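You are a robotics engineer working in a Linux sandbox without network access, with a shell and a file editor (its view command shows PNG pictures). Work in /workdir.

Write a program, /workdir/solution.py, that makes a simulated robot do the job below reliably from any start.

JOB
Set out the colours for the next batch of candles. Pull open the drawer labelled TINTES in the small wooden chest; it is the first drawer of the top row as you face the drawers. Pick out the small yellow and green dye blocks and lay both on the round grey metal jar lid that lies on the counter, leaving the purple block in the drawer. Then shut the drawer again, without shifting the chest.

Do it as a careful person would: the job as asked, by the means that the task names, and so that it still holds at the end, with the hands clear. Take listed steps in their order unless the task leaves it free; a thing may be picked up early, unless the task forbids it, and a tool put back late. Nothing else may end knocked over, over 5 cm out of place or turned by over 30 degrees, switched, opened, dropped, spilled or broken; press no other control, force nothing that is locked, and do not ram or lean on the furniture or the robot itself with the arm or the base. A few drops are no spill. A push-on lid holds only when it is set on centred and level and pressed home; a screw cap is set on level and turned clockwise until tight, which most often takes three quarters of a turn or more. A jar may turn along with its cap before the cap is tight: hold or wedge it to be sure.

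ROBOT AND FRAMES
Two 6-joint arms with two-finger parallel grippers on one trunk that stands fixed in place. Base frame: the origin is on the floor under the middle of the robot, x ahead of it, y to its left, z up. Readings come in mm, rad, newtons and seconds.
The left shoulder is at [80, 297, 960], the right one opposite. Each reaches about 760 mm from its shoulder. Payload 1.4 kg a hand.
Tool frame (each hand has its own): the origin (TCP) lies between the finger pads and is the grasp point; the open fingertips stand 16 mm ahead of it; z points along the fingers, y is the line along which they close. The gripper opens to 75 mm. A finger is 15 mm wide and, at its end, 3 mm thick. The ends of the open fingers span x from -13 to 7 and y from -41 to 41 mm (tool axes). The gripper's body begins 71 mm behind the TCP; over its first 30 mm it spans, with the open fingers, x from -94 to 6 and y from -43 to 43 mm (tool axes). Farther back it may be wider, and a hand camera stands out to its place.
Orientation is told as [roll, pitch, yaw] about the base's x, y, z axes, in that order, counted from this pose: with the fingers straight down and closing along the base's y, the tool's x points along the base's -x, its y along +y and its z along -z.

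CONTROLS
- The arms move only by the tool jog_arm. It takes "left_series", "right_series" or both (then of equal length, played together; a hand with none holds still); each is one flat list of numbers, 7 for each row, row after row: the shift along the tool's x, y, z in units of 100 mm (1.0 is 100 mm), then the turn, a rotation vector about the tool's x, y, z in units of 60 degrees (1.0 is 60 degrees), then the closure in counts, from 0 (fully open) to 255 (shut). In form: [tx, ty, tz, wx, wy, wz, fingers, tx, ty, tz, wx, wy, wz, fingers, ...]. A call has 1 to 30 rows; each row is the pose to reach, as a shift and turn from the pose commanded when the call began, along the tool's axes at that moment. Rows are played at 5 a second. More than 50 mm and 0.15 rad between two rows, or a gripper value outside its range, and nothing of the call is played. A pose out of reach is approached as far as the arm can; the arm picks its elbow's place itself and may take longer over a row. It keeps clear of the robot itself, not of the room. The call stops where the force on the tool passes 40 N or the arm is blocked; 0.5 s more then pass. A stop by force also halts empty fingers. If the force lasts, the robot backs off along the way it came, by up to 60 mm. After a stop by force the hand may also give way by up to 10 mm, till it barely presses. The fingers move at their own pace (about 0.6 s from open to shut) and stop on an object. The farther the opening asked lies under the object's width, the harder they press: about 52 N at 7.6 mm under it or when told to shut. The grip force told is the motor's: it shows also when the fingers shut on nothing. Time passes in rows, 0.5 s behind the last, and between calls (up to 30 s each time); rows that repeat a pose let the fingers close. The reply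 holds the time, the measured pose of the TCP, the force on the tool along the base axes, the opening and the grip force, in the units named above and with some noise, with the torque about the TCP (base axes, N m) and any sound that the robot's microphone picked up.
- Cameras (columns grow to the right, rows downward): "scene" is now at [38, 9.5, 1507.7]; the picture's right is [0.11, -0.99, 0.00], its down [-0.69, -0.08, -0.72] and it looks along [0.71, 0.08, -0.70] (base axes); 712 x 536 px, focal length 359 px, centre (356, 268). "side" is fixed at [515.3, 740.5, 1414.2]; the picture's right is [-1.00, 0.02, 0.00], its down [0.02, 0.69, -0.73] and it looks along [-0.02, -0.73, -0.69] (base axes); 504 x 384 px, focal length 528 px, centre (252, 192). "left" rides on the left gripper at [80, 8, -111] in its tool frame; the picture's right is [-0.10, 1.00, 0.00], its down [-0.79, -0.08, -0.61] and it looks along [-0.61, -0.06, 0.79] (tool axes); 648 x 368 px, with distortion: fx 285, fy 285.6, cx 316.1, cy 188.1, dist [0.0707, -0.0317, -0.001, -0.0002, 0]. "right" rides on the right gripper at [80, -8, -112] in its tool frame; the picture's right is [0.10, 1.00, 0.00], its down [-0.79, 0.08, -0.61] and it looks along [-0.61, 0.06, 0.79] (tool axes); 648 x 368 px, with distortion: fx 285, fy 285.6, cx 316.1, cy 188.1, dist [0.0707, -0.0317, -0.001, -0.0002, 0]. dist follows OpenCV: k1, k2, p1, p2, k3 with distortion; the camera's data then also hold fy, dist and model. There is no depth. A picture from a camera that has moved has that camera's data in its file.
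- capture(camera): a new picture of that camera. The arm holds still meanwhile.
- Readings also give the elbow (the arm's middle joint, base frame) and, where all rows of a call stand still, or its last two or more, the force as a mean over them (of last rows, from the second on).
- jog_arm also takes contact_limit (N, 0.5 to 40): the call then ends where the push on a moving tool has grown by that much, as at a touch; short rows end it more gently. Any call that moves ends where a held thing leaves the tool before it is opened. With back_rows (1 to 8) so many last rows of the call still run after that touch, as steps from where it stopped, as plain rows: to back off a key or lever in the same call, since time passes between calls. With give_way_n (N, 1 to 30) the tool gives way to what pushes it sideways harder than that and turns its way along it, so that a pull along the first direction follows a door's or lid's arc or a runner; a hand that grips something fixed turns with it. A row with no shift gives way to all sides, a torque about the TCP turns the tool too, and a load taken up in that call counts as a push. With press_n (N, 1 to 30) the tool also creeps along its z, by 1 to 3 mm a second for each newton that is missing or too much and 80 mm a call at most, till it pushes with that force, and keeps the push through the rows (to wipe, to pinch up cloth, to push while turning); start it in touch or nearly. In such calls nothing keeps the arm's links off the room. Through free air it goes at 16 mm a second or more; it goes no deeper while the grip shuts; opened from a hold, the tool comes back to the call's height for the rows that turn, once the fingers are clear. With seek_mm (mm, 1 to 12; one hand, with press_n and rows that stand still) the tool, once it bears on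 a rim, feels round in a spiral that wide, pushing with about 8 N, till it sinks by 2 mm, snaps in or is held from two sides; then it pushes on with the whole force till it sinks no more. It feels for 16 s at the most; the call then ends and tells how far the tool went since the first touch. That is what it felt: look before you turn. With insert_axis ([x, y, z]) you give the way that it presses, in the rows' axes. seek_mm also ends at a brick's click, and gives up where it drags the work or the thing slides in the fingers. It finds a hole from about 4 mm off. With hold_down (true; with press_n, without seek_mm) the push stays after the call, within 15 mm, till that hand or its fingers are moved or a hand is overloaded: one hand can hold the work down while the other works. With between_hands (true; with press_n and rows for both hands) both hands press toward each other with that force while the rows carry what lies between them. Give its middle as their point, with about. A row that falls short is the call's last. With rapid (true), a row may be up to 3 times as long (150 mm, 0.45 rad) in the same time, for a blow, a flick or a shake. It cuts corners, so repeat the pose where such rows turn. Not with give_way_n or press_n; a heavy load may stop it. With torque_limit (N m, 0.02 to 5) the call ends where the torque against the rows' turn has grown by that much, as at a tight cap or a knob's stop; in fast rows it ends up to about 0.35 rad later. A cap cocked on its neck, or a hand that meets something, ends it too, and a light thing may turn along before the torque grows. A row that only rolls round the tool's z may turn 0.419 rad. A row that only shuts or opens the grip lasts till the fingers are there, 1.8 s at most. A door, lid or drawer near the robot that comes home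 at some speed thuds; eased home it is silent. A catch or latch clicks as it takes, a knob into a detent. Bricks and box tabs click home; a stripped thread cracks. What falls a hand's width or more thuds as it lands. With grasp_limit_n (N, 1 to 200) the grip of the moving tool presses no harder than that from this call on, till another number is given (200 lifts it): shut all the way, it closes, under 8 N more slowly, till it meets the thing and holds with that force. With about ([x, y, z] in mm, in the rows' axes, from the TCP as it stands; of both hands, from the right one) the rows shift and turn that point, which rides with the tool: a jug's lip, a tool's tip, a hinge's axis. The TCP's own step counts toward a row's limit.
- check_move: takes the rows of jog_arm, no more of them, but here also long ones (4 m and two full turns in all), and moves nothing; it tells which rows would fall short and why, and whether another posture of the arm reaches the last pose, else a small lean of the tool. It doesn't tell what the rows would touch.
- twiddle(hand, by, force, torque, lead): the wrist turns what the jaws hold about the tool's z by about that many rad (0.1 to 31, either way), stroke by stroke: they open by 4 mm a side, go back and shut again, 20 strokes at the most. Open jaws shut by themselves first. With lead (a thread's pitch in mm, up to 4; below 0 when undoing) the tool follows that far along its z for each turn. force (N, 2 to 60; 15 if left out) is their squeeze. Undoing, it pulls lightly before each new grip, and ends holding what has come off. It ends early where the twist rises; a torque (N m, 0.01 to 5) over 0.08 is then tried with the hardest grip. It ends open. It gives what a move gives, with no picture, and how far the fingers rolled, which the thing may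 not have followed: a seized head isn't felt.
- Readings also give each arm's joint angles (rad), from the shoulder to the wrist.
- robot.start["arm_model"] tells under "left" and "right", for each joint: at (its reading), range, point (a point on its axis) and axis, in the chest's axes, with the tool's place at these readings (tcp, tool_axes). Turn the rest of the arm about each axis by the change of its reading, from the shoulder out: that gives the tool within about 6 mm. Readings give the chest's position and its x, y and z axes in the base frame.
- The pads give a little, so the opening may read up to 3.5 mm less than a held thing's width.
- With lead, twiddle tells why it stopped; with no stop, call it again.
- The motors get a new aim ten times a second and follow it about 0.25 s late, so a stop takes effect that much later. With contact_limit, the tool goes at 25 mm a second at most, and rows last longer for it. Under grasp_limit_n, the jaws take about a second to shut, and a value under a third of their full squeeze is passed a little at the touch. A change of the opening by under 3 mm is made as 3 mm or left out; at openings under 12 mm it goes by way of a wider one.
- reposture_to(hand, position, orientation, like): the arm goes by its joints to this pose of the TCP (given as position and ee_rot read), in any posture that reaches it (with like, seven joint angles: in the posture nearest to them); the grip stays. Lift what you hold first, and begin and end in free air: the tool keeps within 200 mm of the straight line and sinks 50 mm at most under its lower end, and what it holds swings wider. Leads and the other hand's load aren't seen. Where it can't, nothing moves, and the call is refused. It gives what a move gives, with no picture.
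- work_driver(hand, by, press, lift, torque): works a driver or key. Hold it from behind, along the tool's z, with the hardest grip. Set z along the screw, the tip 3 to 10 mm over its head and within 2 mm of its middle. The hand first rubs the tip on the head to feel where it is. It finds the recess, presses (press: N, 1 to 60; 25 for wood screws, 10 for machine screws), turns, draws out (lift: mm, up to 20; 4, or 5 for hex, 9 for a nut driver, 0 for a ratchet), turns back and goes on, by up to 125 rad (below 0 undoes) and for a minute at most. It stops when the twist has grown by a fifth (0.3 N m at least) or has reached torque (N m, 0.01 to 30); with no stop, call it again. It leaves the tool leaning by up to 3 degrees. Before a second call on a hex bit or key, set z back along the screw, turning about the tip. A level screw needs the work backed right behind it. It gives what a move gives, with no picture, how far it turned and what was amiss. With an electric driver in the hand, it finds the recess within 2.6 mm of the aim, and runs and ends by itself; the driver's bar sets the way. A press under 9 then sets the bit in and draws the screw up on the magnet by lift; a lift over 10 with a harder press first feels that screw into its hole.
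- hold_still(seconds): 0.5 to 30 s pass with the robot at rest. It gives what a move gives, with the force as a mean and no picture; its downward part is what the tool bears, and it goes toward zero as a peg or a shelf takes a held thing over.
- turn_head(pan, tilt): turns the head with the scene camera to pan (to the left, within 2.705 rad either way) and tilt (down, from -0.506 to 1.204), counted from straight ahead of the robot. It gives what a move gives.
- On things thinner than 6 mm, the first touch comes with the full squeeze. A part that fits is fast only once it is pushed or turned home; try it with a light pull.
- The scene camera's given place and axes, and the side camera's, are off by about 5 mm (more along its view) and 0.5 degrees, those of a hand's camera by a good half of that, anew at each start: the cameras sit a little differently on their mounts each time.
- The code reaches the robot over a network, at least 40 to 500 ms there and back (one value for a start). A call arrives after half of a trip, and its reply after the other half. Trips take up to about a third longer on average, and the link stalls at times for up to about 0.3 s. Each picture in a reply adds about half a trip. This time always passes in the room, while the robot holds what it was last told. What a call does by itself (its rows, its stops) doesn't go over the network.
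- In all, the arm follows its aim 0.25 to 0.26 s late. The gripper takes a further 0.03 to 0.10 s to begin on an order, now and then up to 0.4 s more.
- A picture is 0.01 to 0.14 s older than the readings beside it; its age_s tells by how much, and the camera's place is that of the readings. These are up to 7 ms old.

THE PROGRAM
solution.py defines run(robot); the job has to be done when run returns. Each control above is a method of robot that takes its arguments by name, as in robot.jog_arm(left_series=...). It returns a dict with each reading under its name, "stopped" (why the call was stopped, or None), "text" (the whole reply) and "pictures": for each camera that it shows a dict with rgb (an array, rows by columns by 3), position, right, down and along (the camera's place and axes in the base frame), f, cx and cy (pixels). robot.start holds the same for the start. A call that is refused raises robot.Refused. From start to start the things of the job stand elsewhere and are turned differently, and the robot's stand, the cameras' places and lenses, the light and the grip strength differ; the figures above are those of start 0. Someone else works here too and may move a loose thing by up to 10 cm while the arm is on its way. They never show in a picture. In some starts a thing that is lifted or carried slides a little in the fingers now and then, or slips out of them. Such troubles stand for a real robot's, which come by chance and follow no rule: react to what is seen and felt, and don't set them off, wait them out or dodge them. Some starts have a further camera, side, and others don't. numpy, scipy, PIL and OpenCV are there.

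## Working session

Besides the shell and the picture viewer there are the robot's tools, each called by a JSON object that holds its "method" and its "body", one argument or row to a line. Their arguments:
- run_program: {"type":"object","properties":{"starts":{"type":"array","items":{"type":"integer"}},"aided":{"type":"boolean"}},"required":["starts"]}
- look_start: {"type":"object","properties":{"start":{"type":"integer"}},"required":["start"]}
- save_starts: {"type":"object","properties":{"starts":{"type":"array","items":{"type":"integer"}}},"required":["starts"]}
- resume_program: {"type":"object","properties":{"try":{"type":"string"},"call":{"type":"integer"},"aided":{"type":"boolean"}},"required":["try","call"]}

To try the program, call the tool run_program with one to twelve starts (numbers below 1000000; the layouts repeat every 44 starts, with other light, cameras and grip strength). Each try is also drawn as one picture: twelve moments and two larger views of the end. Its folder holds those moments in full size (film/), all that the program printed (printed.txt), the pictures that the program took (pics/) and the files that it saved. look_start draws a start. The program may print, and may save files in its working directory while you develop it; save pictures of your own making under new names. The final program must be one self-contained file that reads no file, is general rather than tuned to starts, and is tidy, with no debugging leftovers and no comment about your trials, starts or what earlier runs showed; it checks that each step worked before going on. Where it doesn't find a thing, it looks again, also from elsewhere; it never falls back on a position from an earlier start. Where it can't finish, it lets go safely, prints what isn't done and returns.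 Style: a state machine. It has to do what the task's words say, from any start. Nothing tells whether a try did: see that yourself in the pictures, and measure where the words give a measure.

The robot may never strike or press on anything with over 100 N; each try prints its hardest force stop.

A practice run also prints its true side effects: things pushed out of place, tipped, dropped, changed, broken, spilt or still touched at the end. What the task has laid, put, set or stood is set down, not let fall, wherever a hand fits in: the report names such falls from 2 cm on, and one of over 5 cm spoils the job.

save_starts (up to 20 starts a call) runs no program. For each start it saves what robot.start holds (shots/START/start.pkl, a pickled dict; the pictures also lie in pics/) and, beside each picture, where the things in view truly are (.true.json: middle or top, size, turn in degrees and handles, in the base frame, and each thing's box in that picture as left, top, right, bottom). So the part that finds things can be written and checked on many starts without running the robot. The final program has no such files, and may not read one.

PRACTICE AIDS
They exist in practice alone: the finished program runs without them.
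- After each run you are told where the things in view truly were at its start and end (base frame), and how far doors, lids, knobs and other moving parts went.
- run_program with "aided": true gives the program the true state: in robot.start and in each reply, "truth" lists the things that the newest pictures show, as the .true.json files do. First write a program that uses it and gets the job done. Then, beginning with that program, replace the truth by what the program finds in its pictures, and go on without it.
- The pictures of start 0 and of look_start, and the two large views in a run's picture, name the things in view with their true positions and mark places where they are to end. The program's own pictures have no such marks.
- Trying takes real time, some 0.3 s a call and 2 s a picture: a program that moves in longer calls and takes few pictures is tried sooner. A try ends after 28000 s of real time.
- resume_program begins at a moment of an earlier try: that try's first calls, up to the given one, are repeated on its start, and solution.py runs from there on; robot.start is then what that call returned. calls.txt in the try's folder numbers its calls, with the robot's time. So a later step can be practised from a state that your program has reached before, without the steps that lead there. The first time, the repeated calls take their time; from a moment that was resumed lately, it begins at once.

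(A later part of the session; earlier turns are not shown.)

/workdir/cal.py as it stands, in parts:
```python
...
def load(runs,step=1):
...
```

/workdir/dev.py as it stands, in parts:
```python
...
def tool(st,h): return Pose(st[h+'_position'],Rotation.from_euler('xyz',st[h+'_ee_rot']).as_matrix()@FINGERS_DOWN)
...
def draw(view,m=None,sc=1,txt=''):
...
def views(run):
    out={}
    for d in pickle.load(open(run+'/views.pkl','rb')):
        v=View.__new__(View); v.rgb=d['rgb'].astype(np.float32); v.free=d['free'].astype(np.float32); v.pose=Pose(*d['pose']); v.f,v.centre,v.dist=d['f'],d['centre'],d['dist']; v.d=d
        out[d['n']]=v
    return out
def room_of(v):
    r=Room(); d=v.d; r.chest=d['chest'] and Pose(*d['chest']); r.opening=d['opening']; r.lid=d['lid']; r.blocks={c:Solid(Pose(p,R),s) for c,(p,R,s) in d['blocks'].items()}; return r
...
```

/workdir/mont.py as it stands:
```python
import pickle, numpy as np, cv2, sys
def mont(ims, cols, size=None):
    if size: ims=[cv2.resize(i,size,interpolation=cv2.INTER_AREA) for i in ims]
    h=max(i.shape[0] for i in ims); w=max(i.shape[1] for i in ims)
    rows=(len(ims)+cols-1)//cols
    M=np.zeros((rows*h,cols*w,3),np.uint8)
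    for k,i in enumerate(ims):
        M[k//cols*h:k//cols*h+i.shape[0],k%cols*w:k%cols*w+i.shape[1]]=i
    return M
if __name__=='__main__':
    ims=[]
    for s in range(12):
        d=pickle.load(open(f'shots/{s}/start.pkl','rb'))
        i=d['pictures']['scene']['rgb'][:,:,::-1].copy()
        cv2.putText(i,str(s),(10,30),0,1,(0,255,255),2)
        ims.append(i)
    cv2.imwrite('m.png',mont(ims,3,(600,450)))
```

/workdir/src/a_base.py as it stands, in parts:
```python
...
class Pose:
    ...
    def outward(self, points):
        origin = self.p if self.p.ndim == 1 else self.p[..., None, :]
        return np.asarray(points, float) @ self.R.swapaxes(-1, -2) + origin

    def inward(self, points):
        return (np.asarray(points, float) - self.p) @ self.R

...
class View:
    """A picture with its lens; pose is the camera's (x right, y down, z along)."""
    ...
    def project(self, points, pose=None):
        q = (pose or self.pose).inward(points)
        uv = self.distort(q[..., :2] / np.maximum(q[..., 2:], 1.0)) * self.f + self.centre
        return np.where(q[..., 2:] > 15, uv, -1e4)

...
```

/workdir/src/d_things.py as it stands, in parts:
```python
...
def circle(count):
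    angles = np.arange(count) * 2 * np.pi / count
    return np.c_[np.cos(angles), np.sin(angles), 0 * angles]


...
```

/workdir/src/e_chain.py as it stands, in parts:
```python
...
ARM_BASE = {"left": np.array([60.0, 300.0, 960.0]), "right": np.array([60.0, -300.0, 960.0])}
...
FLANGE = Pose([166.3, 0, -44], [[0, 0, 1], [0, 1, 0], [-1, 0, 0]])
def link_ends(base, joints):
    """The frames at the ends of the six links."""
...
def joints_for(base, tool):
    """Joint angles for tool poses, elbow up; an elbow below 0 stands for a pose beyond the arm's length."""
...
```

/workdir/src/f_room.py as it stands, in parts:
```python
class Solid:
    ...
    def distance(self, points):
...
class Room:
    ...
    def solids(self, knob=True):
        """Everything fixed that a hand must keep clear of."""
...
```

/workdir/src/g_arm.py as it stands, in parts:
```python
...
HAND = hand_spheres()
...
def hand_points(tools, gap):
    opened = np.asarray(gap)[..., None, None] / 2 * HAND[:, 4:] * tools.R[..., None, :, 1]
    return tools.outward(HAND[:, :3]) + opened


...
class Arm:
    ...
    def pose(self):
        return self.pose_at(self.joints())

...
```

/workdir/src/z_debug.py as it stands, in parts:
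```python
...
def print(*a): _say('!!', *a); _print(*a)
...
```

```bash
cd /workdir && awk '/== pick_block green call 69/,/== recover green call 86/' runs/018_start27/events.txt | cut -c1-220; sed -n 60,90p runs/018_start27/calls.txt | cut -c1-200; ls runs/018_start27/film; cat src/e_chain.py
```

```text
== pick_block green call 69 t 131.5
  plan_pick left c1.8 [481.7  98.7 736.4] (60 -45 0) g28 n11
      call 70 t 135.2 l 3 rows F [-4.6  1.4  0.2] gap 28.5  
    grip (np.float64(28.000000000000004),) -> 28.5
      rows l clear [60 60 60 60 60 60 60 60 60 60 56 53 49 44] min 43.8 at [-126.3  258.5   61.6]
      call 71 t 138.8 l 14 rows F [ 5.9 -2.2  0.8] gap 28.5  
      rows l clear [40 37 35 33 33 34 35 36 38 40 40 39 38 38] min 33.2 at [-122.1  266.7   52.7]
      call 72 t 142.2 l 14 rows F [ 3.1 -2.4  0.7] gap 28.5  
   look 73 l [-107.8  270.5   66.4] (60 -45 0) n 6 0.24 ride 6/9 corr [0. 0. 0.] 0.0 deg op 92.8 UNSURE
     fit_block green [484.9 106.7 724. ] yaw 60 h 8 fill 0.73
      rows l clear [41 40 34 28 21 15 11 10] min 10.0 at [-107.8  275.2   26. ]
      call 74 t 145.1 l 8 rows F [-0.5  0.6  3.9] gap 28.5  
    follow miss [ 3.6 -1.   8.2] calls 1
      call 75 t 146.0 l 1 rows F [-1.8  2.9  3. ] gap 28.5  
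      call 76 t 146.8 l 1 rows F [ 1.  -0.6  1.5] gap 28.5  
      call 77 t 147.7 l 1 rows F [-0.6  1.8  2.3] gap 28.5  
    settle miss [ 4.  -3.6  7.5] calls 3
   look 78 l [-102.7  267.5   38.9] (60 -45 -1) n 4 0.15 ride 5/21 corr [0. 0. 0.] 0.0 deg op 92.8 UNSURE
     fit_block green [485.4 107.2 724. ] yaw 57 h 8 fill 0.69
      call 79 t 149.2 l 1 rows F [ 1.3 -0.8  2.9] gap 28.5  
      call 80 t 150.0 l 1 rows F [-1.7  2.2  2.4] gap 28.5  
      call 81 t 150.9 l 1 rows F [-3.7  4.   1.5] gap 28.5  
    settle miss [ 5.1 -3.4  6.4] calls 3
   look 82 l [-101.1  268.2   37.8] (60 -45 -2) n 5 0.20 ride 3/18 corr [0. 0. 0.] 0.0 deg op 92.8 UNSURE
     fit_block green [485.9 108.7 724. ] yaw 57 h 8 fill 0.71
      call 83 t 152.6 l 1 rows F [-1.7  1.2  3.5] gap 28.5  
      call 84 t 153.5 l 1 rows F [-1.   1.1  3.4] gap 28.5  
      call 85 t 154.3 l 1 rows F [ 1.5 -1.3  1. ] gap 28.5  
    settle miss [ 5.6 -4.3  6.5] calls 3
   look 86 l [-100.2  268.8   37.9] (60 -45 -2) n 3 0.12 ride 6/19 corr [0. 0. 0.] 0.0 deg op 92.8 UNSURE
     fit_block green [485.9 109.2 724. ] yaw 57 h 8 fill 0.74
!! PICK_BLOCK: the left hand does not get where it should
== recover green call 86 t 154.3
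60 106.7 s capture
61 109.2 s jog_arm
62 109.3 s capture
63 111.7 s jog_arm
64 113.0 s jog_arm
65 115.9 s jog_arm
66 121.5 s jog_arm
67 126.1 s jog_arm
68 131.5 s jog_arm
69 131.6 s capture
70 135.2 s jog_arm
71 138.8 s jog_arm
72 142.2 s jog_arm
73 142.3 s capture
74 145.1 s jog_arm
75 146.0 s jog_arm
76 146.8 s jog_arm
77 147.7 s jog_arm
78 147.8 s capture
79 149.2 s jog_arm
80 150.0 s jog_arm
81 150.9 s jog_arm
82 151.0 s capture
83 152.6 s jog_arm
84 153.5 s jog_arm
85 154.3 s jog_arm
86 154.4 s capture
87 157.9 s jog_arm
88 163.4 s jog_arm
89 164.5 s turn_head
90 164.7 s capture
00_0s.png
01_31s.png
02_67s.png
03_107s.png
04_158s.png
05_217s.png
06_261s.png
07_347s.png
08_457s.png
09_568s.png
10_643s.png
11_713s.png


# An arm's joints: heading, shoulder, elbow, wrist pitch, wrist swing and twist, each followed by a link along x.
ARM_BASE = {"left": np.array([60.0, 300.0, 960.0]), "right": np.array([60.0, -300.0, 960.0])}
JOINT_AXES = np.eye(3)[[2, 1, 1, 1, 2, 0]]
LINKS = np.array([20.0, 264.0, 252.3, 74.0, 0.0, 0.0])
JOINT_LOW = np.array([-2.5, -3.1, 0.2, -1.29, -1.53, -2.05])
JOINT_HIGH = np.array([2.5, 0.48, 2.81, 1.77, 1.53, 2.05])
FLANGE = Pose([166.3, 0, -44], [[0, 0, 1], [0, 1, 0], [-1, 0, 0]])


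def link_ends(base, joints):
    """The frames at the ends of the six links."""
    frames = [Pose(base, np.eye(3))]
    for k, (axis, length) in enumerate(zip(JOINT_AXES, LINKS)):
        axes = turn(axis * joints[..., k:k + 1])
        frames.append(frames[-1] @ Pose(axes[..., 0] * length, axes))
    return frames[1:]


def tool_at(base, joints):
    return link_ends(base, joints)[-1] @ FLANGE


def joints_for(base, tool):
    """Joint angles for tool poses, elbow up; an elbow below 0 stands for a pose beyond the arm's length."""
    wrist = tool @ FLANGE.inverse()
    x, y, z = np.moveaxis(wrist.p - base, -1, 0)
    heading = np.arctan2(y, x)
    axes = turn(-heading[..., None] * UP) @ wrist.R
    lean = np.arctan2(-axes[..., 2, 0], axes[..., 0, 0])
    swing = np.arcsin(np.clip(axes[..., 1, 0], -1, 1))
    twist = np.arctan2(-axes[..., 1, 2], axes[..., 1, 1])
    hub, upper, fore, last = LINKS[:4]
    out, down = np.hypot(x, y) - hub - last * np.cos(lean), -z - last * np.sin(lean)
    cosine = (out ** 2 + down ** 2 - upper ** 2 - fore ** 2) / (2 * upper * fore)
    elbow = np.arccos(np.clip(cosine, -1, 1)) - np.sqrt(2 * np.maximum(cosine - 1, 0))
    shoulder = np.arctan2(down, out) - np.arctan2(fore * np.sin(elbow), upper + fore * np.cos(elbow))
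    return np.stack([heading, shoulder, elbow, lean - shoulder - elbow, swing, twist], -1)


def joint_margin(joints):
    return np.minimum(joints - JOINT_LOW, JOINT_HIGH - joints).min(-1)
```

View /workdir/runs/018_start27/film.png

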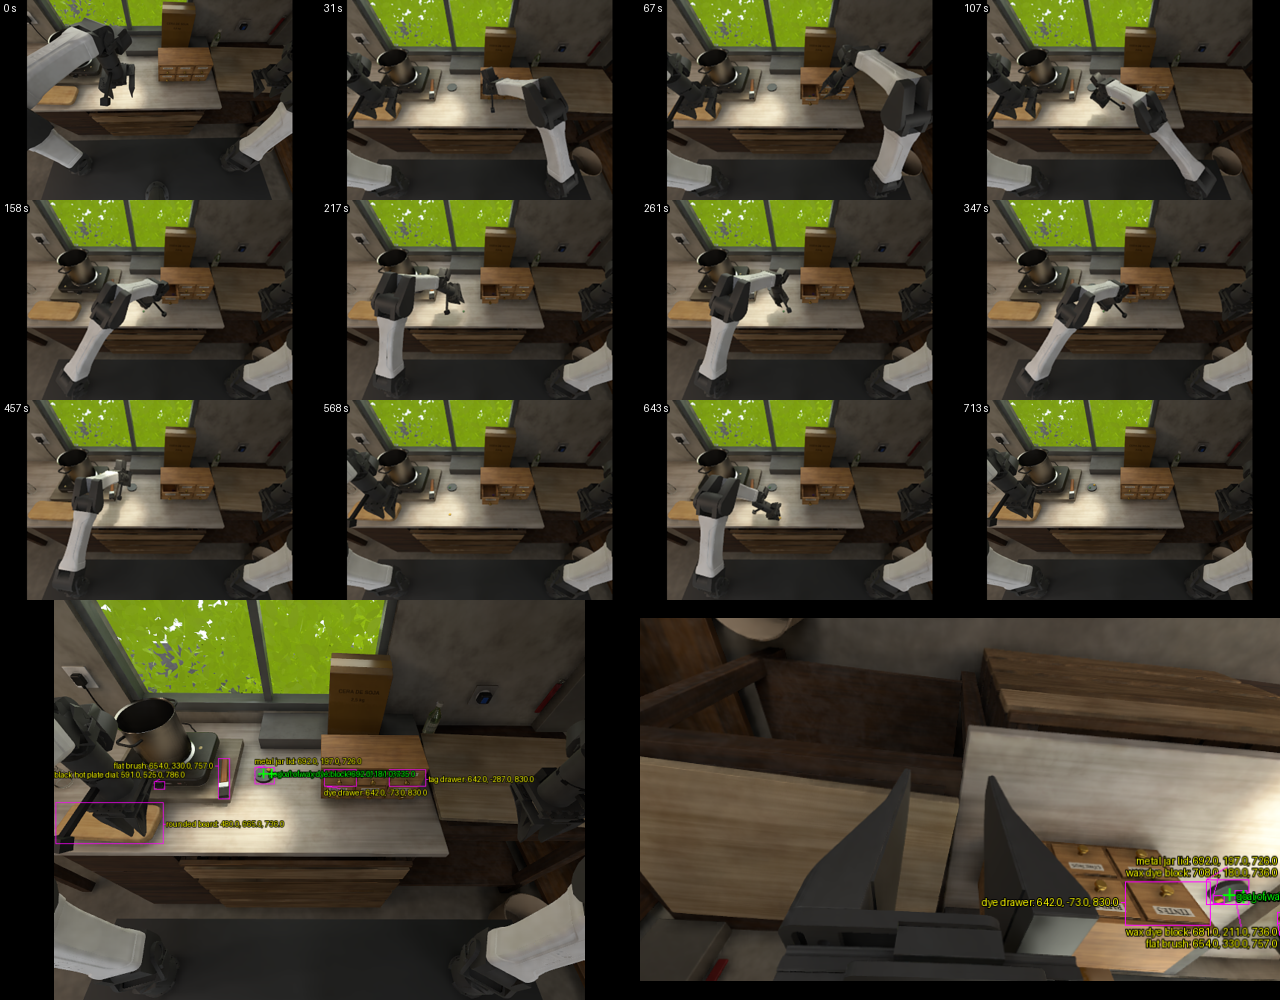

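```bash
cd /workdir && cat dev.py; cat > t50.py <<'E'
from dev import *
import sys
V = views(sys.argv[1])
for v in V:
    if v['name']=='scene' or v['chest'] is None: continue
    if len(sys.argv)>2 and v['n'] not in map(int, sys.argv[2:]): continue
    room = room_of(v); e=v['extra']; side=e['side']
    fr = link_ends(ARM_BASE[side]+e['errors'][6:], e['joints']+e['errors'][:6])
    S = room.solids()[5:]
    print(v['n'], side, np.degrees(e['joints']).round(0), 'op', round(room.opening))
    for k,f in enumerate(fr):
        print('   ',k, f.p.round(0), room.chest.inward(f.p).round(0), round(min(float(s.distance(f.p)) for s in S)))
    T = fr[-1] @ FLANGE
    P = hand_points(T, e['gap'])
    d = np.min([s.distance(P) for s in S],0)-HAND[:,3]
    for i in range(len(HAND)-7,len(HAND)): print('   ', HAND[i], P[i].round(0), d[i].round(0))
E
python3 t50.py 018_start27 73 86 133
```

```text
import glob,pickle,time
for _f in sorted(glob.glob('/workdir/src/[a-y]_*.py')): exec(compile(open(_f).read(),_f,'exec'))
from vis import caps
from mont import mont
np.set_printoptions(precision=2,suppress=True,linewidth=200)
def tool(st,h): return Pose(st[h+'_position'],Rotation.from_euler('xyz',st[h+'_ee_rot']).as_matrix()@FINGERS_DOWN)
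def truth(run):
    T={}
    for tag,r in pickle.load(open(run+'/log.pkl','rb')):
        for t in r.get('truth',[]): T.setdefault(t['name'],t)
    return T
def true_chest(run):
    k=np.array(truth(run)['dye drawer']['handles'][0]); return Pose(k-KNOB,np.eye(3))
def draw(view,m=None,sc=1,txt=''):
    im=(255*(view.rgb[:,:,::-1]/255)**0.7).astype(np.uint8).copy()
    im=(im*(0.6+0.4*view.free[...,None])).astype(np.uint8)
    im=cv2.resize(im,None,fx=sc,fy=sc,interpolation=cv2.INTER_CUBIC)
    if m is not None:
        for u,ok,s in zip(m.line.uv,m.found,m.line.sign):
            if abs(u).max()<2000: cv2.circle(im,tuple(((u+.5)*sc-.5).round().astype(int).tolist()),1,((0,255,0) if s else (255,200,0)) if ok else (0,0,255),-1)
    cv2.putText(im,txt,(5,im.shape[0]-8),0,0.5,(0,255,255),1)
    return im
def shower(v,ch,op):
    lo,hi,_,_=chest_parts(op); o=ch.inward(v.pose.p)
    def shown(P):
        Q=ch.inward(P).reshape(-1,3)-o
        return v.sees(v.project(P))&(cast(o,unit(Q),lo,hi)[0]>np.linalg.norm(Q,axis=1)-0.5).reshape(P.shape[:-1])
    return shown
def views(run):
    out={}
    for d in pickle.load(open(run+'/views.pkl','rb')):
        v=View.__new__(View); v.rgb=d['rgb'].astype(np.float32); v.free=d['free'].astype(np.float32); v.pose=Pose(*d['pose']); v.f,v.centre,v.dist=d['f'],d['centre'],d['dist']; v.d=d
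        out[d['n']]=v
    return out
def room_of(v):
    r=Room(); d=v.d; r.chest=d['chest'] and Pose(*d['chest']); r.opening=d['opening']; r.lid=d['lid']; r.blocks={c:Solid(Pose(p,R),s) for c,(p,R,s) in d['blocks'].items()}; return r
def overlay(v,sc=1,txt='',lid=True):
    im=draw(v,None,sc,txt or str(v.d['n'])); e=v.d['extra']; r=room_of(v)
    P=lambda u: tuple(((np.clip(u,-3000,3000)+.5)*sc-.5).round().astype(int).tolist())
    for u,ok,s in zip(e['uv'],e['found'],e['sign']):
        cv2.circle(im,P(u),1,((0,255,0) if s else (255,200,0)) if ok else (0,0,255),-1)
    if lid and r.lid is not None:
        for u in v.project(r.lid+LID_RADIUS*circle(40)): cv2.circle(im,P(u),1,(255,0,255),-1)
    for b in r.blocks.values():
        for u in v.project(b.corners()[1::2]): cv2.circle(im,P(u),1,(255,255,255),-1)
    return im
def plot(series,w=700,h=220,txt=''):
    im=np.full((h,w,3),255,np.uint8); allv=np.concatenate(series); lo,hi=allv.min(),allv.max()+1e-9
    Y=lambda v:(h-10-(v-lo)/(hi-lo)*(h-20))
    for g in np.arange(np.ceil(lo),hi,1.0): cv2.line(im,(0,int(Y(g))),(w,int(Y(g))),(220,220,220),1)
    for s,c in zip(series,((0,0,255),(255,0,0),(0,160,0))):
        p=np.c_[10+np.arange(len(s))*(w-20)/(len(s)-1),Y(s)].astype(np.int32); cv2.polylines(im,[p],False,c,1,cv2.LINE_AA)
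        for u in p: cv2.circle(im,tuple(u.tolist()),2,c,-1)
    cv2.putText(im,txt,(5,12),0,0.45,(0,0,0),1); return imTraceback (most recent call last):
  File "/workdir/t50.py", line 3, in <module>
    V = views(sys.argv[1])
  File "/workdir/dev.py", line 31, in views
    for d in pickle.load(open(run+'/views.pkl','rb')):
                         ~~~~^^^^^^^^^^^^^^^^^^^^^^^
FileNotFoundError: [Errno 2] No such file or directory: '018_start27/views.pkl'
```

View /workdir/runs/018_start27/film/04_158s.png

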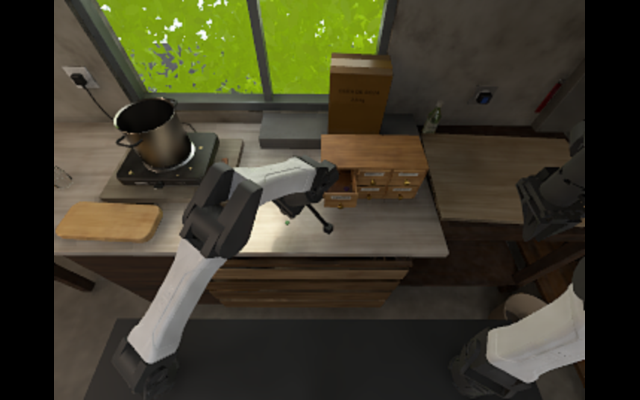

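```bash
cd /workdir && cat > t50.py <<'E'
from dev import *
import sys
V = views('runs/'+sys.argv[1])
for n,v in V.items():
    d=v.d
    if d['name']=='scene' or d['chest'] is None: continue
    if len(sys.argv)>2 and n not in map(int, sys.argv[2:]): continue
    room = room_of(v); e=d['extra']; side=e['side']
    fr = link_ends(ARM_BASE[side]+e['errors'][6:], e['joints']+e['errors'][:6])
    S = room.solids()[5:]
    print(n, side, np.degrees(e['joints']).round(0), 'op', round(room.opening))
    for k,f in enumerate(fr):
        print('   ',k, f.p.round(0), room.chest.inward(f.p).round(0), round(min(float(s.distance(f.p)) for s in S)))
    T = fr[-1] @ FLANGE
    P = hand_points(T, e['gap'])
    d = np.min([s.distance(P) for s in S],0)-HAND[:,3]
    for i in range(len(HAND)-7,len(HAND)): print('   ', HAND[i], P[i].round(0), room.chest.inward(P[i]).round(0), d[i].round(0))
E
python3 t50.py 018_start27 69 73 86 133; sed -n 1,40p src/b_chest.py; cat src/c_hand.py
```

```text
69 left [-17. -33.  44.  72. -27. -17.] op 93
    0 [ 67. 303. 960.] [-522.  471.  240.] 537
    1 [ 280.  241. 1104.] [-309.  410.  384.] 404
    2 [ 517.  171. 1055.] [-72. 342. 335.] 257
    3 [527. 168. 981.] [-61. 339. 261.] 209
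    4 [527. 168. 981.] [-61. 339. 261.] 209
    5 [527. 168. 981.] [-61. 339. 261.] 209
    [ -44.    0. -120.   36.    0.] [527. 145. 941.] [-61. 316. 221.] 137.0
    [ -44.    0. -166.   42.    0.] [527. 168. 981.] [-61. 339. 261.] 167.0
    [ -44.    0. -205.   45.    0.] [ 528.  187. 1015.] [-61. 358. 295.] 197.0
    [ -44.    0. -240.   45.    0.] [ 528.  204. 1046.] [-61. 375. 326.] 228.0
    [  20.    0. -125.   12.    0.] [463. 148. 946.] [-125.  318.  226.] 169.0
    [  45.    0. -125.   12.    0.] [438. 148. 946.] [-150.  318.  226.] 174.0
    [  80.    0. -111.   28.    0.] [403. 141. 934.] [-185.  311.  214.] 161.0
73 left [-37. -29.  48.  80.  45. -96.] op 93
    0 [ 64. 297. 960.] [-525.  465.  240.] 536
    1 [ 251.  161. 1088.] [-338.  330.  368.] 368
    2 [ 444.   20. 1009.] [-143.  190.  289.] 148
    3 [438.  25. 935.] [-150.  195.  215.] 91
    4 [438.  25. 935.] [-150.  195.  215.] 91
    5 [438.  25. 935.] [-150.  195.  215.] 91
    [ -44.    0. -120.   36.    0.] [454.  53. 902.] [-134.  224.  182.] 47.0
    [ -44.    0. -166.   42.    0.] [438.  25. 935.] [-150.  195.  215.] 49.0
    [ -44.    0. -205.   45.    0.] [424.   1. 963.] [-163.  171.  243.] 68.0
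    [ -44.    0. -240.   45.    0.] [412. -21. 987.] [-175.  150.  267.] 94.0
    [  20.    0. -125.   12.    0.] [429.  11. 861.] [-158.  181.  141.] 55.0
    [  45.    0. -125.   12.    0.] [420.  -4. 843.] [-167.  166.  123.] 59.0
    [  80.    0. -111.   28.    0.] [412. -17. 808.] [-175.  153.   88.] 43.0
86 left [-37. -27.  49.  73.  46. -96.] op 93
    0 [ 64. 297. 960.] [-525.  465.  240.] 536
    1 [ 256.  159. 1078.] [-333.  328.  358.] 357
    2 [445.  23. 981.] [-143.  194.  261.] 123
    3 [441.  26. 907.] [-147.  197.  187.] 73
    4 [441.  26. 907.] [-147.  197.  187.] 73
    5 [441.  26. 907.] [-147.  197.  187.] 73
    [ -44.    0. -120.   36.    0.] [458.  54. 874.] [-130.  224.  154.] 40.0
    [ -44.    0. -166.   42.    0.] [441.  26. 907.] [-147.  197.  187.] 31.0
    [ -44.    0. -205.   45.    0.] [426.   3. 934.] [-161.  173.  214.] 46.0
    [ -44.    0. -240.   45.    0.] [413. -18. 959.] [-174.  152.  239.] 71.0
    [  20.    0. -125.   12.    0.] [435.  11. 833.] [-153.  181.  113.] 49.0
    [  45.    0. -125.   12.    0.] [426.  -5. 815.] [-161.  165.   95.] 53.0
    [  80.    0. -111.   28.    0.] [420. -19. 780.] [-167.  152.   60.] 46.0
133 left [ -36.  -25.   45.   78.   45. -100.] op 89
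    0 [ 64. 297. 961.] [-526.  465.  241.] 539
    1 [ 259.  157. 1071.] [-330.  327.  351.] 353
    2 [451.  20. 984.] [-136.  190.  264.] 124
    3 [445.  24. 910.] [-142.  194.  190.] 73
    4 [445.  24. 910.] [-142.  194.  190.] 73
    5 [445.  24. 910.] [-142.  194.  190.] 73
    [ -44.    0. -120.   36.    0.] [462.  52. 877.] [-126.  223.  157.] 39.0
    [ -44.    0. -166.   42.    0.] [445.  24. 910.] [-142.  195.  190.] 31.0
    [ -44.    0. -205.   45.    0.] [432.   0. 937.] [-155.  171.  217.] 46.0
    [ -44.    0. -240.   45.    0.] [420. -21. 962.] [-168.  149.  242.] 72.0
    [  20.    0. -125.   12.    0.] [441.   7. 836.] [-146.  178.  116.] 46.0
    [  45.    0. -125.   12.    0.] [434.  -9. 818.] [-153.  162.   98.] 49.0
    [  80.    0. -111.   28.    0.] [428. -23. 784.] [-159.  147.   64.] 39.0


# The chest's own frame: origin on the counter under the middle of its front, x into it, y to the left.
COUNTER_Z = 720.0
CHEST_BOX = ([0, -165, 0], [150, 165, 162])
COLUMN, ROW = 107.33, 77.0
DRAWER_Y, DRAWER_FLOOR, DRAWER_RIM, DRAWER_HALF, DRAWER_TRAVEL = COLUMN, 90.0, 144.7, 42.9, 100.0
KNOB = np.array([-18.0, DRAWER_Y, 108.0])
NOTHING, WOOD, LABEL, BRASS = 0, 1, 2, 3
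Parts = namedtuple("Parts", "low high material rides rounding")


def chest_parts(opening):
    """Boxes: their corners, their material, whether they ride with the dye drawer, the radius of their edges."""
    parts = [(*CHEST_BOX, WOOD, False, 0.6)]
    for column in (-1, 0, 1):
        for row in (0, 1):
            y, z, rides = column * COLUMN, row * ROW, (column, row) == (1, 1)
            parts += [([-3.9, y - 48.5, z + 8.9], [1.9, y + 48.5, z + 75.6], WOOD, rides, 0.3),
                      ([-4.4, y - 30, z + 53.5], [-4.3, y + 30, z + 67.5], LABEL, rides, 0),
                      ([-22, y - 9, z + 22], [-13, y + 9, z + 40], BRASS, rides, 0),
                      ([-13, y - 4.5, z + 26.5], [-4, y + 4.5, z + 35.5], BRASS, rides, 0)]
    y, half, rim = DRAWER_Y, DRAWER_HALF, DRAWER_RIM
    parts += [([1, y + half, 86], [130, y + half + 4, rim], WOOD, True, 2),
              ([1, y - half - 4, 86], [130, y - half, rim], WOOD, True, 2),
              ([1, y - half, 86], [4.5, y + half, rim], WOOD, True, 2),
              ([1, y - half, 86], [130, y + half, DRAWER_FLOOR], WOOD, True, 0)]
    low, high, material, rides, rounding = (np.array(column) for column in zip(*parts))
    out = rides[:, None] * [opening, 0, 0]
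    return Parts(low - out, high - out, material, rides, rounding)


def cast(origin, rays, low, high):
    """For each ray: the distance to the first box, that box (-1 if none) and the axis of the face met."""
    inverse = 1 / np.where(np.abs(rays) < 1e-9, 1e-9, rays)[:, None, :]
    a, b = (low - origin) * inverse, (high - origin) * inverse
    entry = np.minimum(a, b)
    near, far = entry.max(-1), np.maximum(a, b).min(-1)
    near = np.where((near < far) & (near > 0), near, 1e9)
    box, every = near.argmin(1), np.arange(len(rays))


# The fingers in the tool's frame: at each z, the x of the back edge and the thickness.
TIP_Z, FINGER_FRONT = 16.0, 6.5
FINGER_PROFILE = np.array([(16, -4.6, 2.7), (8, -10.2, 3.8), (2, -15.6, 4.9), (-4, -21, 6.0), (-12, -28.3, 7.4),
                           (-19, -34.7, 10.3), (-25, -40.2, 12.8), (-30, -45, 14.9), (-35, -50, 17), (-40, -58, 19),
                           (-46, -71.5, 21.5), (-52, -89, 23.5), (-58, -92, 24), (-66, -94, 24)])
# A finger's outline as its own camera sees it: the line's ends (y from the pad), the way inward, its samples.
FINGER_OUTLINE = [((6.5, 2.9, 13.2), (6.5, 7.2, -11), (0, -1, 0), 12),
                  ((6.5, 7.8, -13), (6.5, 21.2, -45.1), (0, -1, 0), 10),
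                  ((-5.5, 0, 13.2), (-19, 0.1, -1.8), (0, 1, 0), 8),
                  ((-20.8, 0.2, -3.8), (-35, 1.2, -19.3), (0, 1, 0), 5),
                  ((-3, 0, 14.2), (4.8, 0, 14.2), (0, 1, 0), 4),
                  ((6.5, 0.9, 14.2), (6.5, 1.8, 14.2), (-1, 0, 0), 4)]


def mask_own_hand(view, mount, gap):
    """Marks the pixels that the hand hides from its own camera; mount is the camera's pose on the tool."""
    hidden = np.zeros(view.free.shape, np.uint8)
    z, back, thick = FINGER_PROFILE.T
    for side in (-1, 1):
        rings = np.stack([np.stack(np.broadcast_arrays(x, side * (gap / 2 + y), z), -1)
                          for x in (FINGER_FRONT, back) for y in (0.0, thick)], 1)
        for pair in zip(rings, rings[1:]):
            corners = view.project(np.concatenate(pair), mount).astype(np.int32)
            cv2.fillConvexPoly(hidden, cv2.convexHull(corners), 1)
    body = [(x, y, z) for x in (FINGER_FRONT + 4, -40) for y in (-48, 48) for z in (-58, -100)]
    body += [(FINGER_FRONT + 4, side * (gap / 2 + 24), z) for side in (-1, 1) for z in (-58, -80)]
    cv2.fillConvexPoly(hidden, cv2.convexHull(view.project(body, mount).astype(np.int32)), 1)
    view.free = 1.0 - cv2.dilate(hidden, np.ones((7, 7), np.uint8)).astype(np.float32)


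class Mount:
    """The hand camera's true place on the tool, told by where the fingers show in its first pictures."""

    def __init__(self, nominal):
        self.nominal = self.pose = nominal
        across, along = np.arange(-7, 7.1, 0.4), np.arange(-13, 13.1, 0.8)
        shifts = np.stack(np.meshgrid(across, across, along, indexing="ij"), -1)
        self.shifts = shifts @ nominal.R.T
        self.score = -0.15 * ((shifts / [1.7, 1.7, 3.6]) ** 2).sum(-1)
        self.pictures = 0

    def learn(self, view, gap):
        if self.pictures >= 6 or gap < 20:
            return
        self.pictures += 1
        rgb = blur(view.rgb, 0.7)
        value = rgb.max(-1) + 0.7 * (rgb[..., 0] - rgb[..., 2]).clip(0)
        contrast = cv2.morphologyEx(value, cv2.MORPH_GRADIENT, np.ones((7, 7)))
        slope = np.dstack(np.gradient(value)[::-1]) * (2.5 / (blur(contrast, 2.0) + 25))[..., None]
        for side in (-1, 1):
            for start, end, inward, count in FINGER_OUTLINE:
                line = (np.linspace(start, end, count) + [0, gap / 2, 0]) * [1, side, 1]
                first, last, inside = view.project([line[0], line[-1], line[0] + np.multiply(inward, [1, side, 1])],
                                                   self.nominal)
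                normal = unit((last - first)[::-1] * [1, -1])
                rise = (slope @ normal * np.sign((first - inside) @ normal)).clip(0).astype(np.float32)
                for point in line:
                    self.score += sample(rise, view.project(point - self.shifts, self.nominal))
        weight = np.exp(self.score - self.score.max())
        self.pose = self.nominal.shifted(np.tensordot(weight, self.shifts, 3) / weight.sum())
```

```bash
cd /workdir && cat mont.py; cat > t51.py <<'E'
from dev import *
import sys
ims=[]
for s in map(int,sys.argv[2:]):
    st=pickle.load(open('shots/%d/start.pkl'%s,'rb'))
    cam=sys.argv[1]
    if cam not in st['pictures']: continue
    v=View(st['pictures'][cam]); sc=2
    im=draw(v,None,sc,str(s))
    for side in ARM_BASE:
        T=tool(st,side); j=joints_for(ARM_BASE[side],T); fr=link_ends(ARM_BASE[side],j)
        S=[(fr[3].outward([0,0,z]),r,(0,255,255)) for z,r in ((0,2),(45,34),(70,34))]+[(fr[2].p,45,(0,255,0)),(fr[1].p,50,(0,255,0))]
        P=hand_points(T,75.0)
        S+=[(P[i],HAND[i,3],(255,0,255)) for i in range(len(HAND)-19,len(HAND))]
        for p,r,c in S:
            u=v.project(np.array(p)); d=v.pose.inward(p)[2]
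            if d>50 and abs(u).max()<3000: cv2.circle(im,tuple(((u+.5)*sc).astype(int).tolist()),int(r*np.mean(v.f)/d*sc),c,1)
    ims.append(im)
cv2.imwrite('/tmp/o.png',np.vstack([np.hstack(ims[i:i+2]) for i in range(0,len(ims)-1,2)]))
print(len(ims))
E
python3 t51.py side 0 1 2 3 4 5 6 7
```

```text
import pickle, numpy as np, cv2, sys
def mont(ims, cols, size=None):
    if size: ims=[cv2.resize(i,size,interpolation=cv2.INTER_AREA) for i in ims]
    h=max(i.shape[0] for i in ims); w=max(i.shape[1] for i in ims)
    rows=(len(ims)+cols-1)//cols
    M=np.zeros((rows*h,cols*w,3),np.uint8)
    for k,i in enumerate(ims):
        M[k//cols*h:k//cols*h+i.shape[0],k%cols*w:k%cols*w+i.shape[1]]=i
    return M
if __name__=='__main__':
    ims=[]
    for s in range(12):
        d=pickle.load(open(f'shots/{s}/start.pkl','rb'))
        i=d['pictures']['scene']['rgb'][:,:,::-1].copy()
        cv2.putText(i,str(s),(10,30),0,1,(0,255,255),2)
        ims.append(i)
    cv2.imwrite('m.png',mont(ims,3,(600,450)))
8
```

View /tmp/o.png

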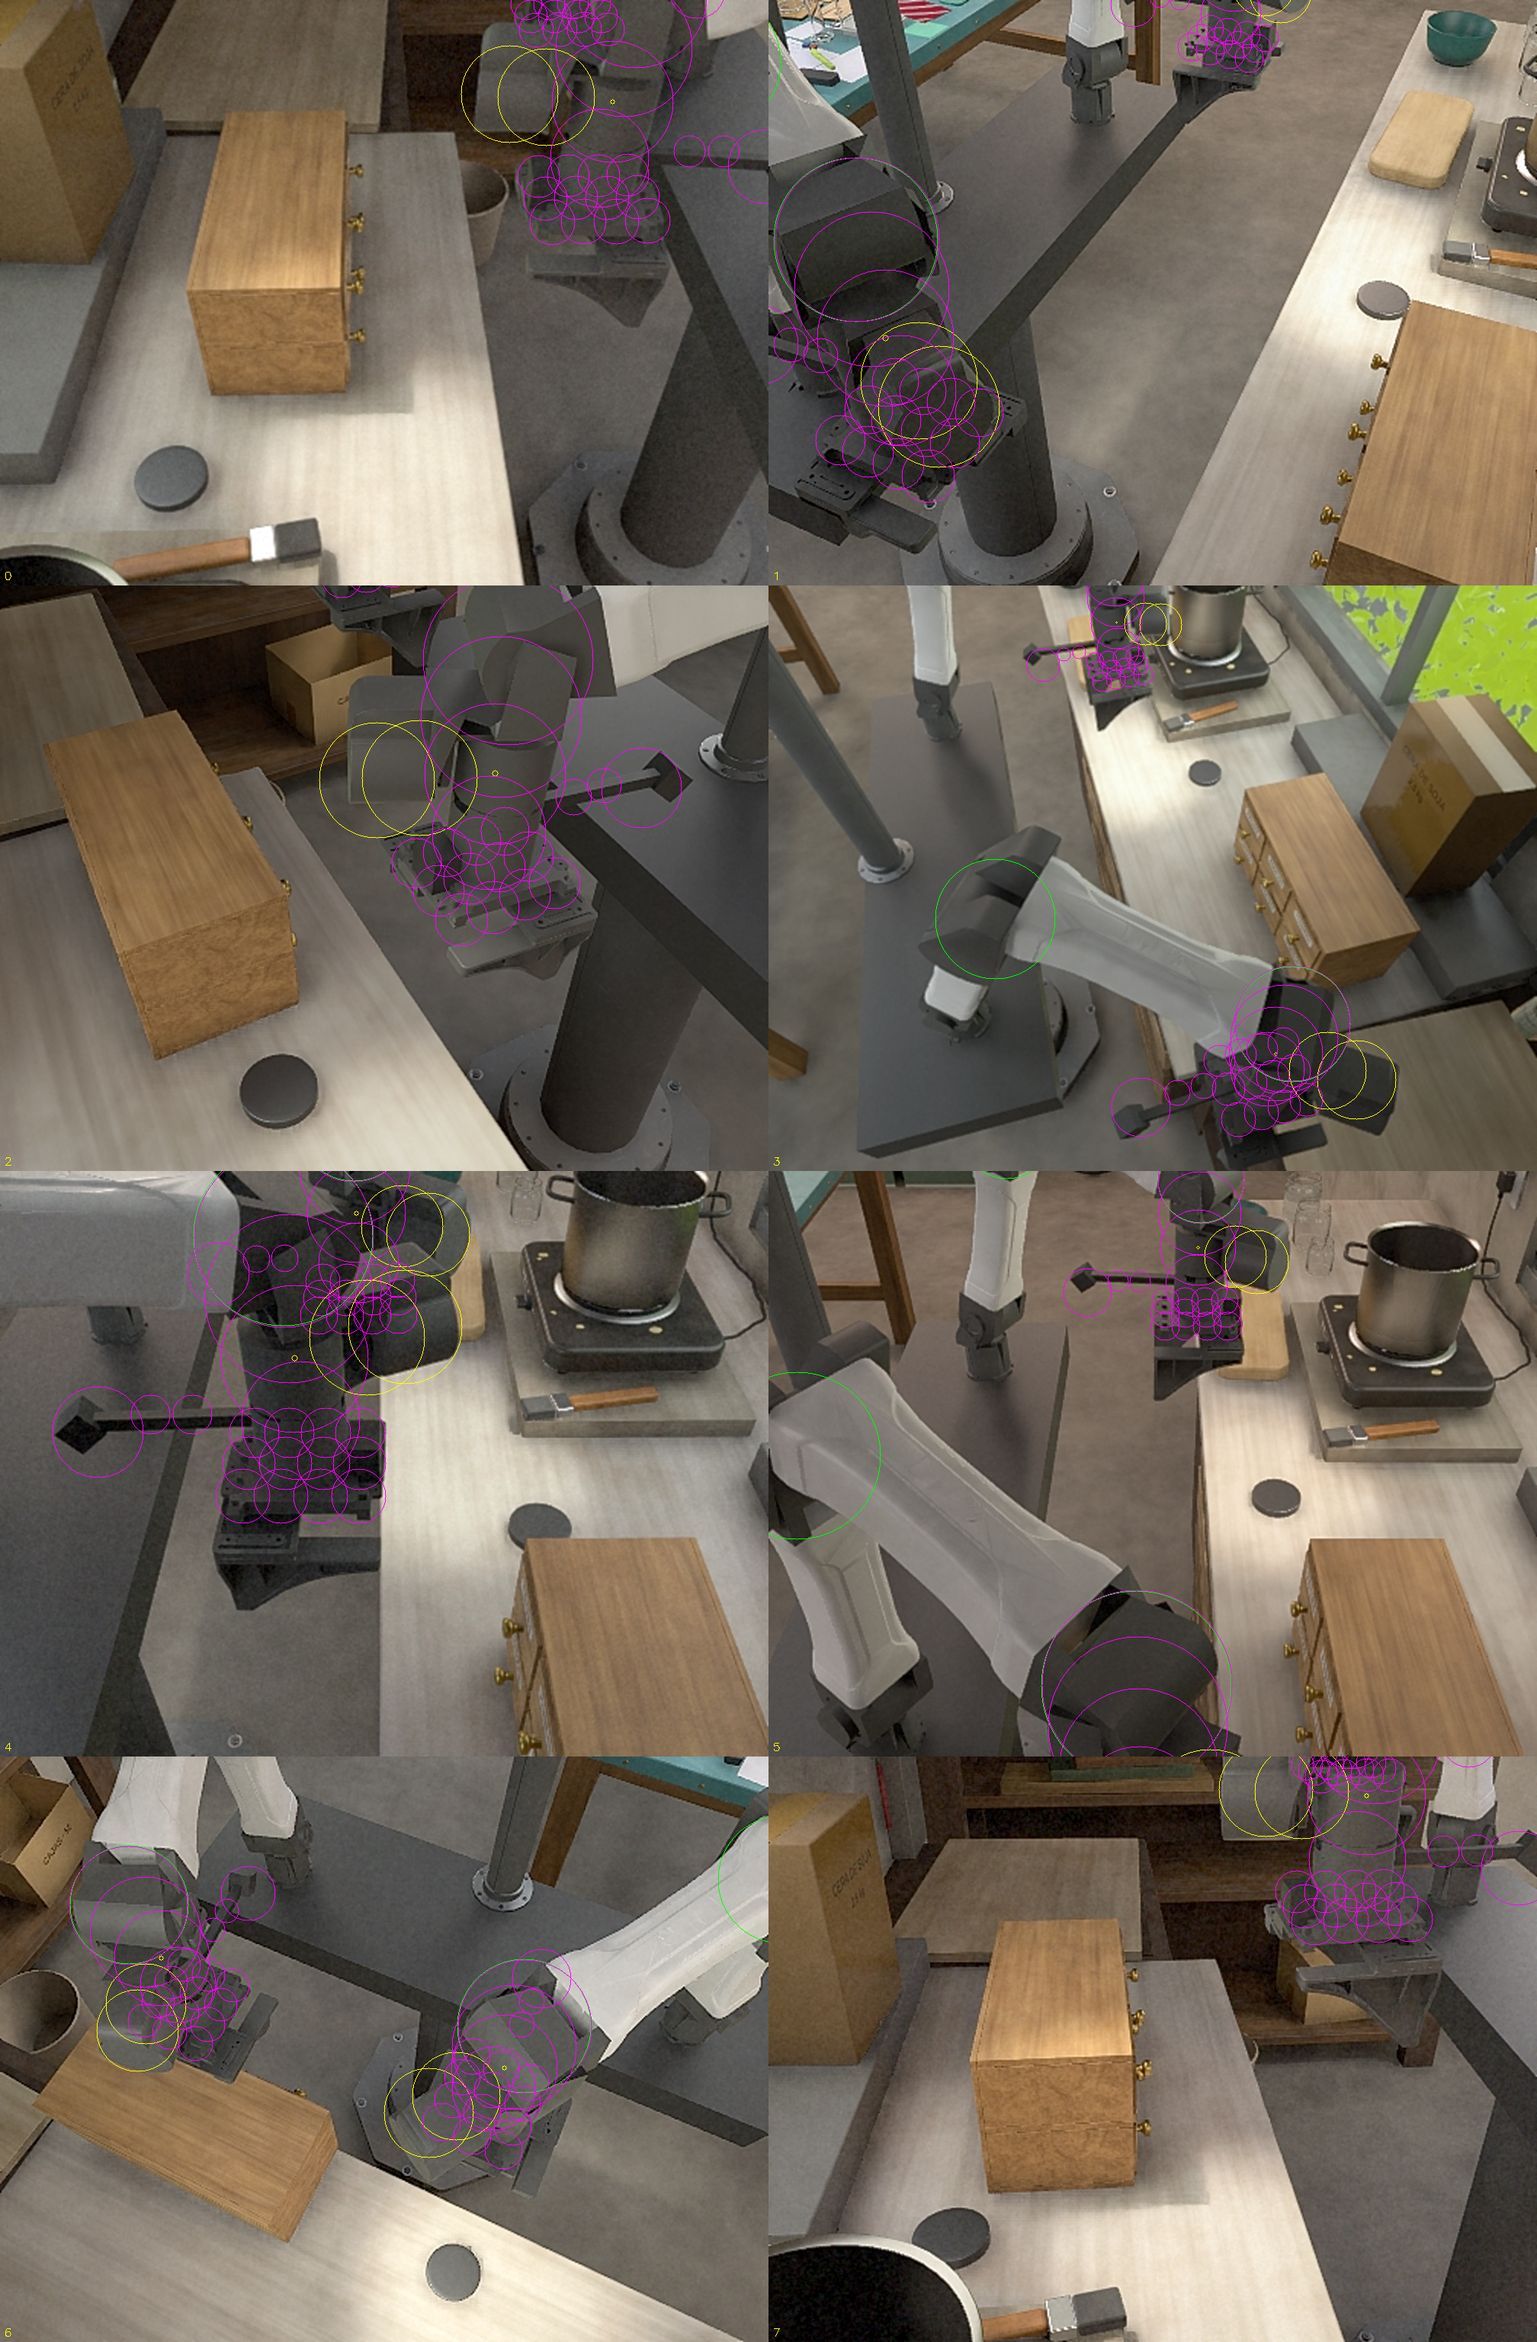

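```bash
cd /workdir && grep -v "^      \(call\|rows\)" runs/018_start31/events.txt | cut -c1-170 | awk '/== find_block yellow/{f=1} f' | head -90
```

```text
== find_block yellow call 89 t 164.8
   look 94 r [-21.8  80.3 223.8] (60 -16 -45) n 151 0.97 ride 151/173 corr [ 1.1 -1.7 -0.7] 0.0 deg op 98.4 
     spot yellow [585.5 -49.7 810. ] 0.89
     fit_block yellow [585.  -50.7 814. ] yaw 0 h 8 fill 0.74
     spot green [ 547.1 -116.7  810. ] 0.00
     spot purple [607.4 -99.5 810. ] 0.97
     fit_block purple [607.9 -98.5 814. ] yaw 39 h 8 fill 0.50
== pick_block yellow call 94 t 179.2
  plan_pick right c9.8 [586.5 -58.7 825.8] (90 -50 0) g24 n16
    grip (np.float64(24.0),) -> 23.0
   look 98 r [-59.2 121.  182.2] (90 -60 0) n 89 0.93 ride 90/100 corr [-1.5 -0.7  1. ] 0.2 deg op 98.3 
     fit_block none
    follow miss [0.4 0.8 3.2] calls 1
   look 100 r [-56.9 124.  148.9] (90 -55 -0) n 82 0.92 ride 58/71 corr [-0.6  0.3 -0.1] 0.2 deg op 98.2 
     fit_block none
    follow miss [-2.5  0.  -4.3] calls 1
    settle miss [ 2.7  0.5 10.3] calls 3
   look 105 r [-54.5 122.2 130.9] (90 -50 -1) n 70 0.89 ride 39/56 corr [-0.7 -1.3 -0.1] 0.3 deg op 98.3 
     fit_block none
    settle miss [ 0.5 -0.5  0.4] calls 2
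   look 108 r [-57.7 122.9 120.5] (90 -50 0) n 50 0.93 ride 54/56 corr [-1.5  0.4 -0.7] 0.3 deg op 99.0 
     fit_block none
    follow miss [-0.2  0.6 -0.5] calls 1
   look 110 r [-57.3 123.1 109.7] (90 -50 0) n 48 0.84 ride 31/43 corr [ 0.3 -0.4 -0.6] 0.1 deg op 98.9 
     fit_block none
    follow miss [ 3.2  1.9 10. ] calls 1
    grip (0, 30) -> 0.0
    grip (np.float64(24.0),) -> 24.0
    follow miss [ 0.4 -0.3  4.2] calls 1
!! the fingers missed the yellow block
== find_block yellow call 114 t 210.0
   look 116 r [-33.   95.6 250.2] (120 14 -30) n 117 0.97 ride 65/73 corr [ 2.1  1.1 -2.2] 0.5 deg op 94.7 
     spot yellow [583.2 -51.2 810. ] 0.91
     fit_block yellow [583.2 -50.7 814. ] yaw 87 h 8 fill 0.74
     spot green [ 550.8 -116.7  810. ] 0.00
     spot purple [606.5 -99.5 810. ] 0.99
     fit_block purple [606.5 -98.5 814. ] yaw 39 h 8 fill 0.72
== pick_block yellow call 116 t 215.6
  plan_pick right c11.0 [581.1 -54.2 830.4] (7 -25 12) g24 n19
    grip (np.float64(24.186213394669718),) -> 24.0
   look 120 r [-80.3 120.2 201.5] (7 -25 12) n 233 0.97 ride 133/138 corr [2.2 2.9 2.2] 0.3 deg op 97.6 
     fit_block none
    follow miss [-4.1  1.5 -2.3] calls 1
    settle miss [ 0.8 -0.1  0.6] calls 1
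   look 123 r [-73.6 123.2 149.7] (7 -25 12) n 196 0.93 ride 138/153 corr [ 0.1  0.4 -0. ] 0.1 deg op 98.0 
     fit_block none
    follow miss [0.7 1.8 1.7] calls 1
    settle miss [-0.3 -0.5 -0.4] calls 2
   look 127 r [-69.5 124.4 123.6] (7 -25 12) n 168 0.93 ride 120/131 corr [-0.1 -0.7 -0.9] 0.2 deg op 98.2 
     fit_block none
    follow miss [-1.9  1.2  0.7] calls 1
    settle miss [ 0.7 -0.2  1.1] calls 1
   look 130 r [-65.8 126.4 117.5] (7 -25 12) n 161 0.96 ride 112/123 corr [ 0.4 -0.2  1.2] 0.1 deg op 98.4 
     fit_block none
    follow miss [-1.   1.3  1.8] calls 1
    grip (0, 30) -> 13.1
    follow miss [ 0.8 -1.1 -3.1] calls 1
== lay_block yellow call 133 t 245.5
  plan_laying None
  plan_laying right c0.4 [450.   58.3 740.2] (90 -20 0) g23 n11
   look 136 r [-196.2  238.5   70. ] (90 -20 0) n 0 0.00 ride 0/0 corr [0. 0. 0.] 0.0 deg op 98.4 UNSURE
    follow miss [ 0.3 -0.9  1.7] calls 1
   look 138 r [-194.6  237.3   36.9] (90 -20 -0) n 0 0.00 ride 0/0 corr [0. 0. 0.] 0.0 deg op 98.4 UNSURE
    follow miss [1.1 2.4 3.5] calls 1
    grip (np.float64(23.052118370143884),) -> 23.0
    follow miss [-0.9 -1.1 -3.2] calls 1
== find_block green call 141 t 262.4
   look 142 r [-194.7  238.7   69.1] (90 -20 -0) n 0 0.00 ride 0/0 corr [0. 0. 0.] 0.0 deg op 98.4 UNSURE
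     lid True [632.3 199.9 733.3] 0.71 0.95
     spot green [636.8 214.9 733.3] 0.77
     fit_block green [636.8 215.4 737.3] yaw 0 h 8 fill 0.66
== find_block yellow call 142 t 262.4
   look 146 l [-207.3  283.3  114.5] (0 -15 -14) n 270 0.94 ride 96/107 corr [ 0.1  3.6 -1.3] 0.3 deg op 98.8 
     spot yellow [451.3  64.5 720. ] 0.94
     fit_block yellow [452.8  65.  724. ] yaw 0 h 8 fill 0.77
     spot green [362.8 -25.  720. ] 0.00
     spot purple [362.8 -25.  720. ] 0.00
== pick_block yellow call 146 t 277.5
  plan_pick left c1.1 [452.8  69.4 737.7] (-90 -25 0) g28 n11
    grip (np.float64(28.000000000000007),) -> 28.1
   look 150 l [-193.3  249.3   67.2] (-90 -25 -0) n 107 0.95 ride 21/21 corr [-1.8  0.1 -1.7] 0.4 deg op 98.8 
     fit_block yellow [453.3  67.5 724. ] yaw 3 h 8 fill 0.73
    follow miss [ 1.1 -0.2  1.5] calls 1
    settle miss [0.6 0.2 0.7] calls 3
   look 155 l [-192.2  249.6   33.5] (-90 -25 0) n 90 0.96 ride 10/11 corr [-1.  -2.3  0.1] 0.3 deg op 98.8 
     fit_block yellow [464.3  67.5 727. ] yaw 0 h 14 fill -0.47
     spot yellow [459.3  77.5 720. ] 0.01
    follow miss [ 0.4  0.2 -0.7] calls 1
== find_block yellow call 156 t 294.5
   look 158 l [-136.6  194.2  125.2] (-119 14 30) n 172 0.95 ride 73/87 corr [ 0.1  0.5 -0.5] 0.4 deg op 99.3 
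```

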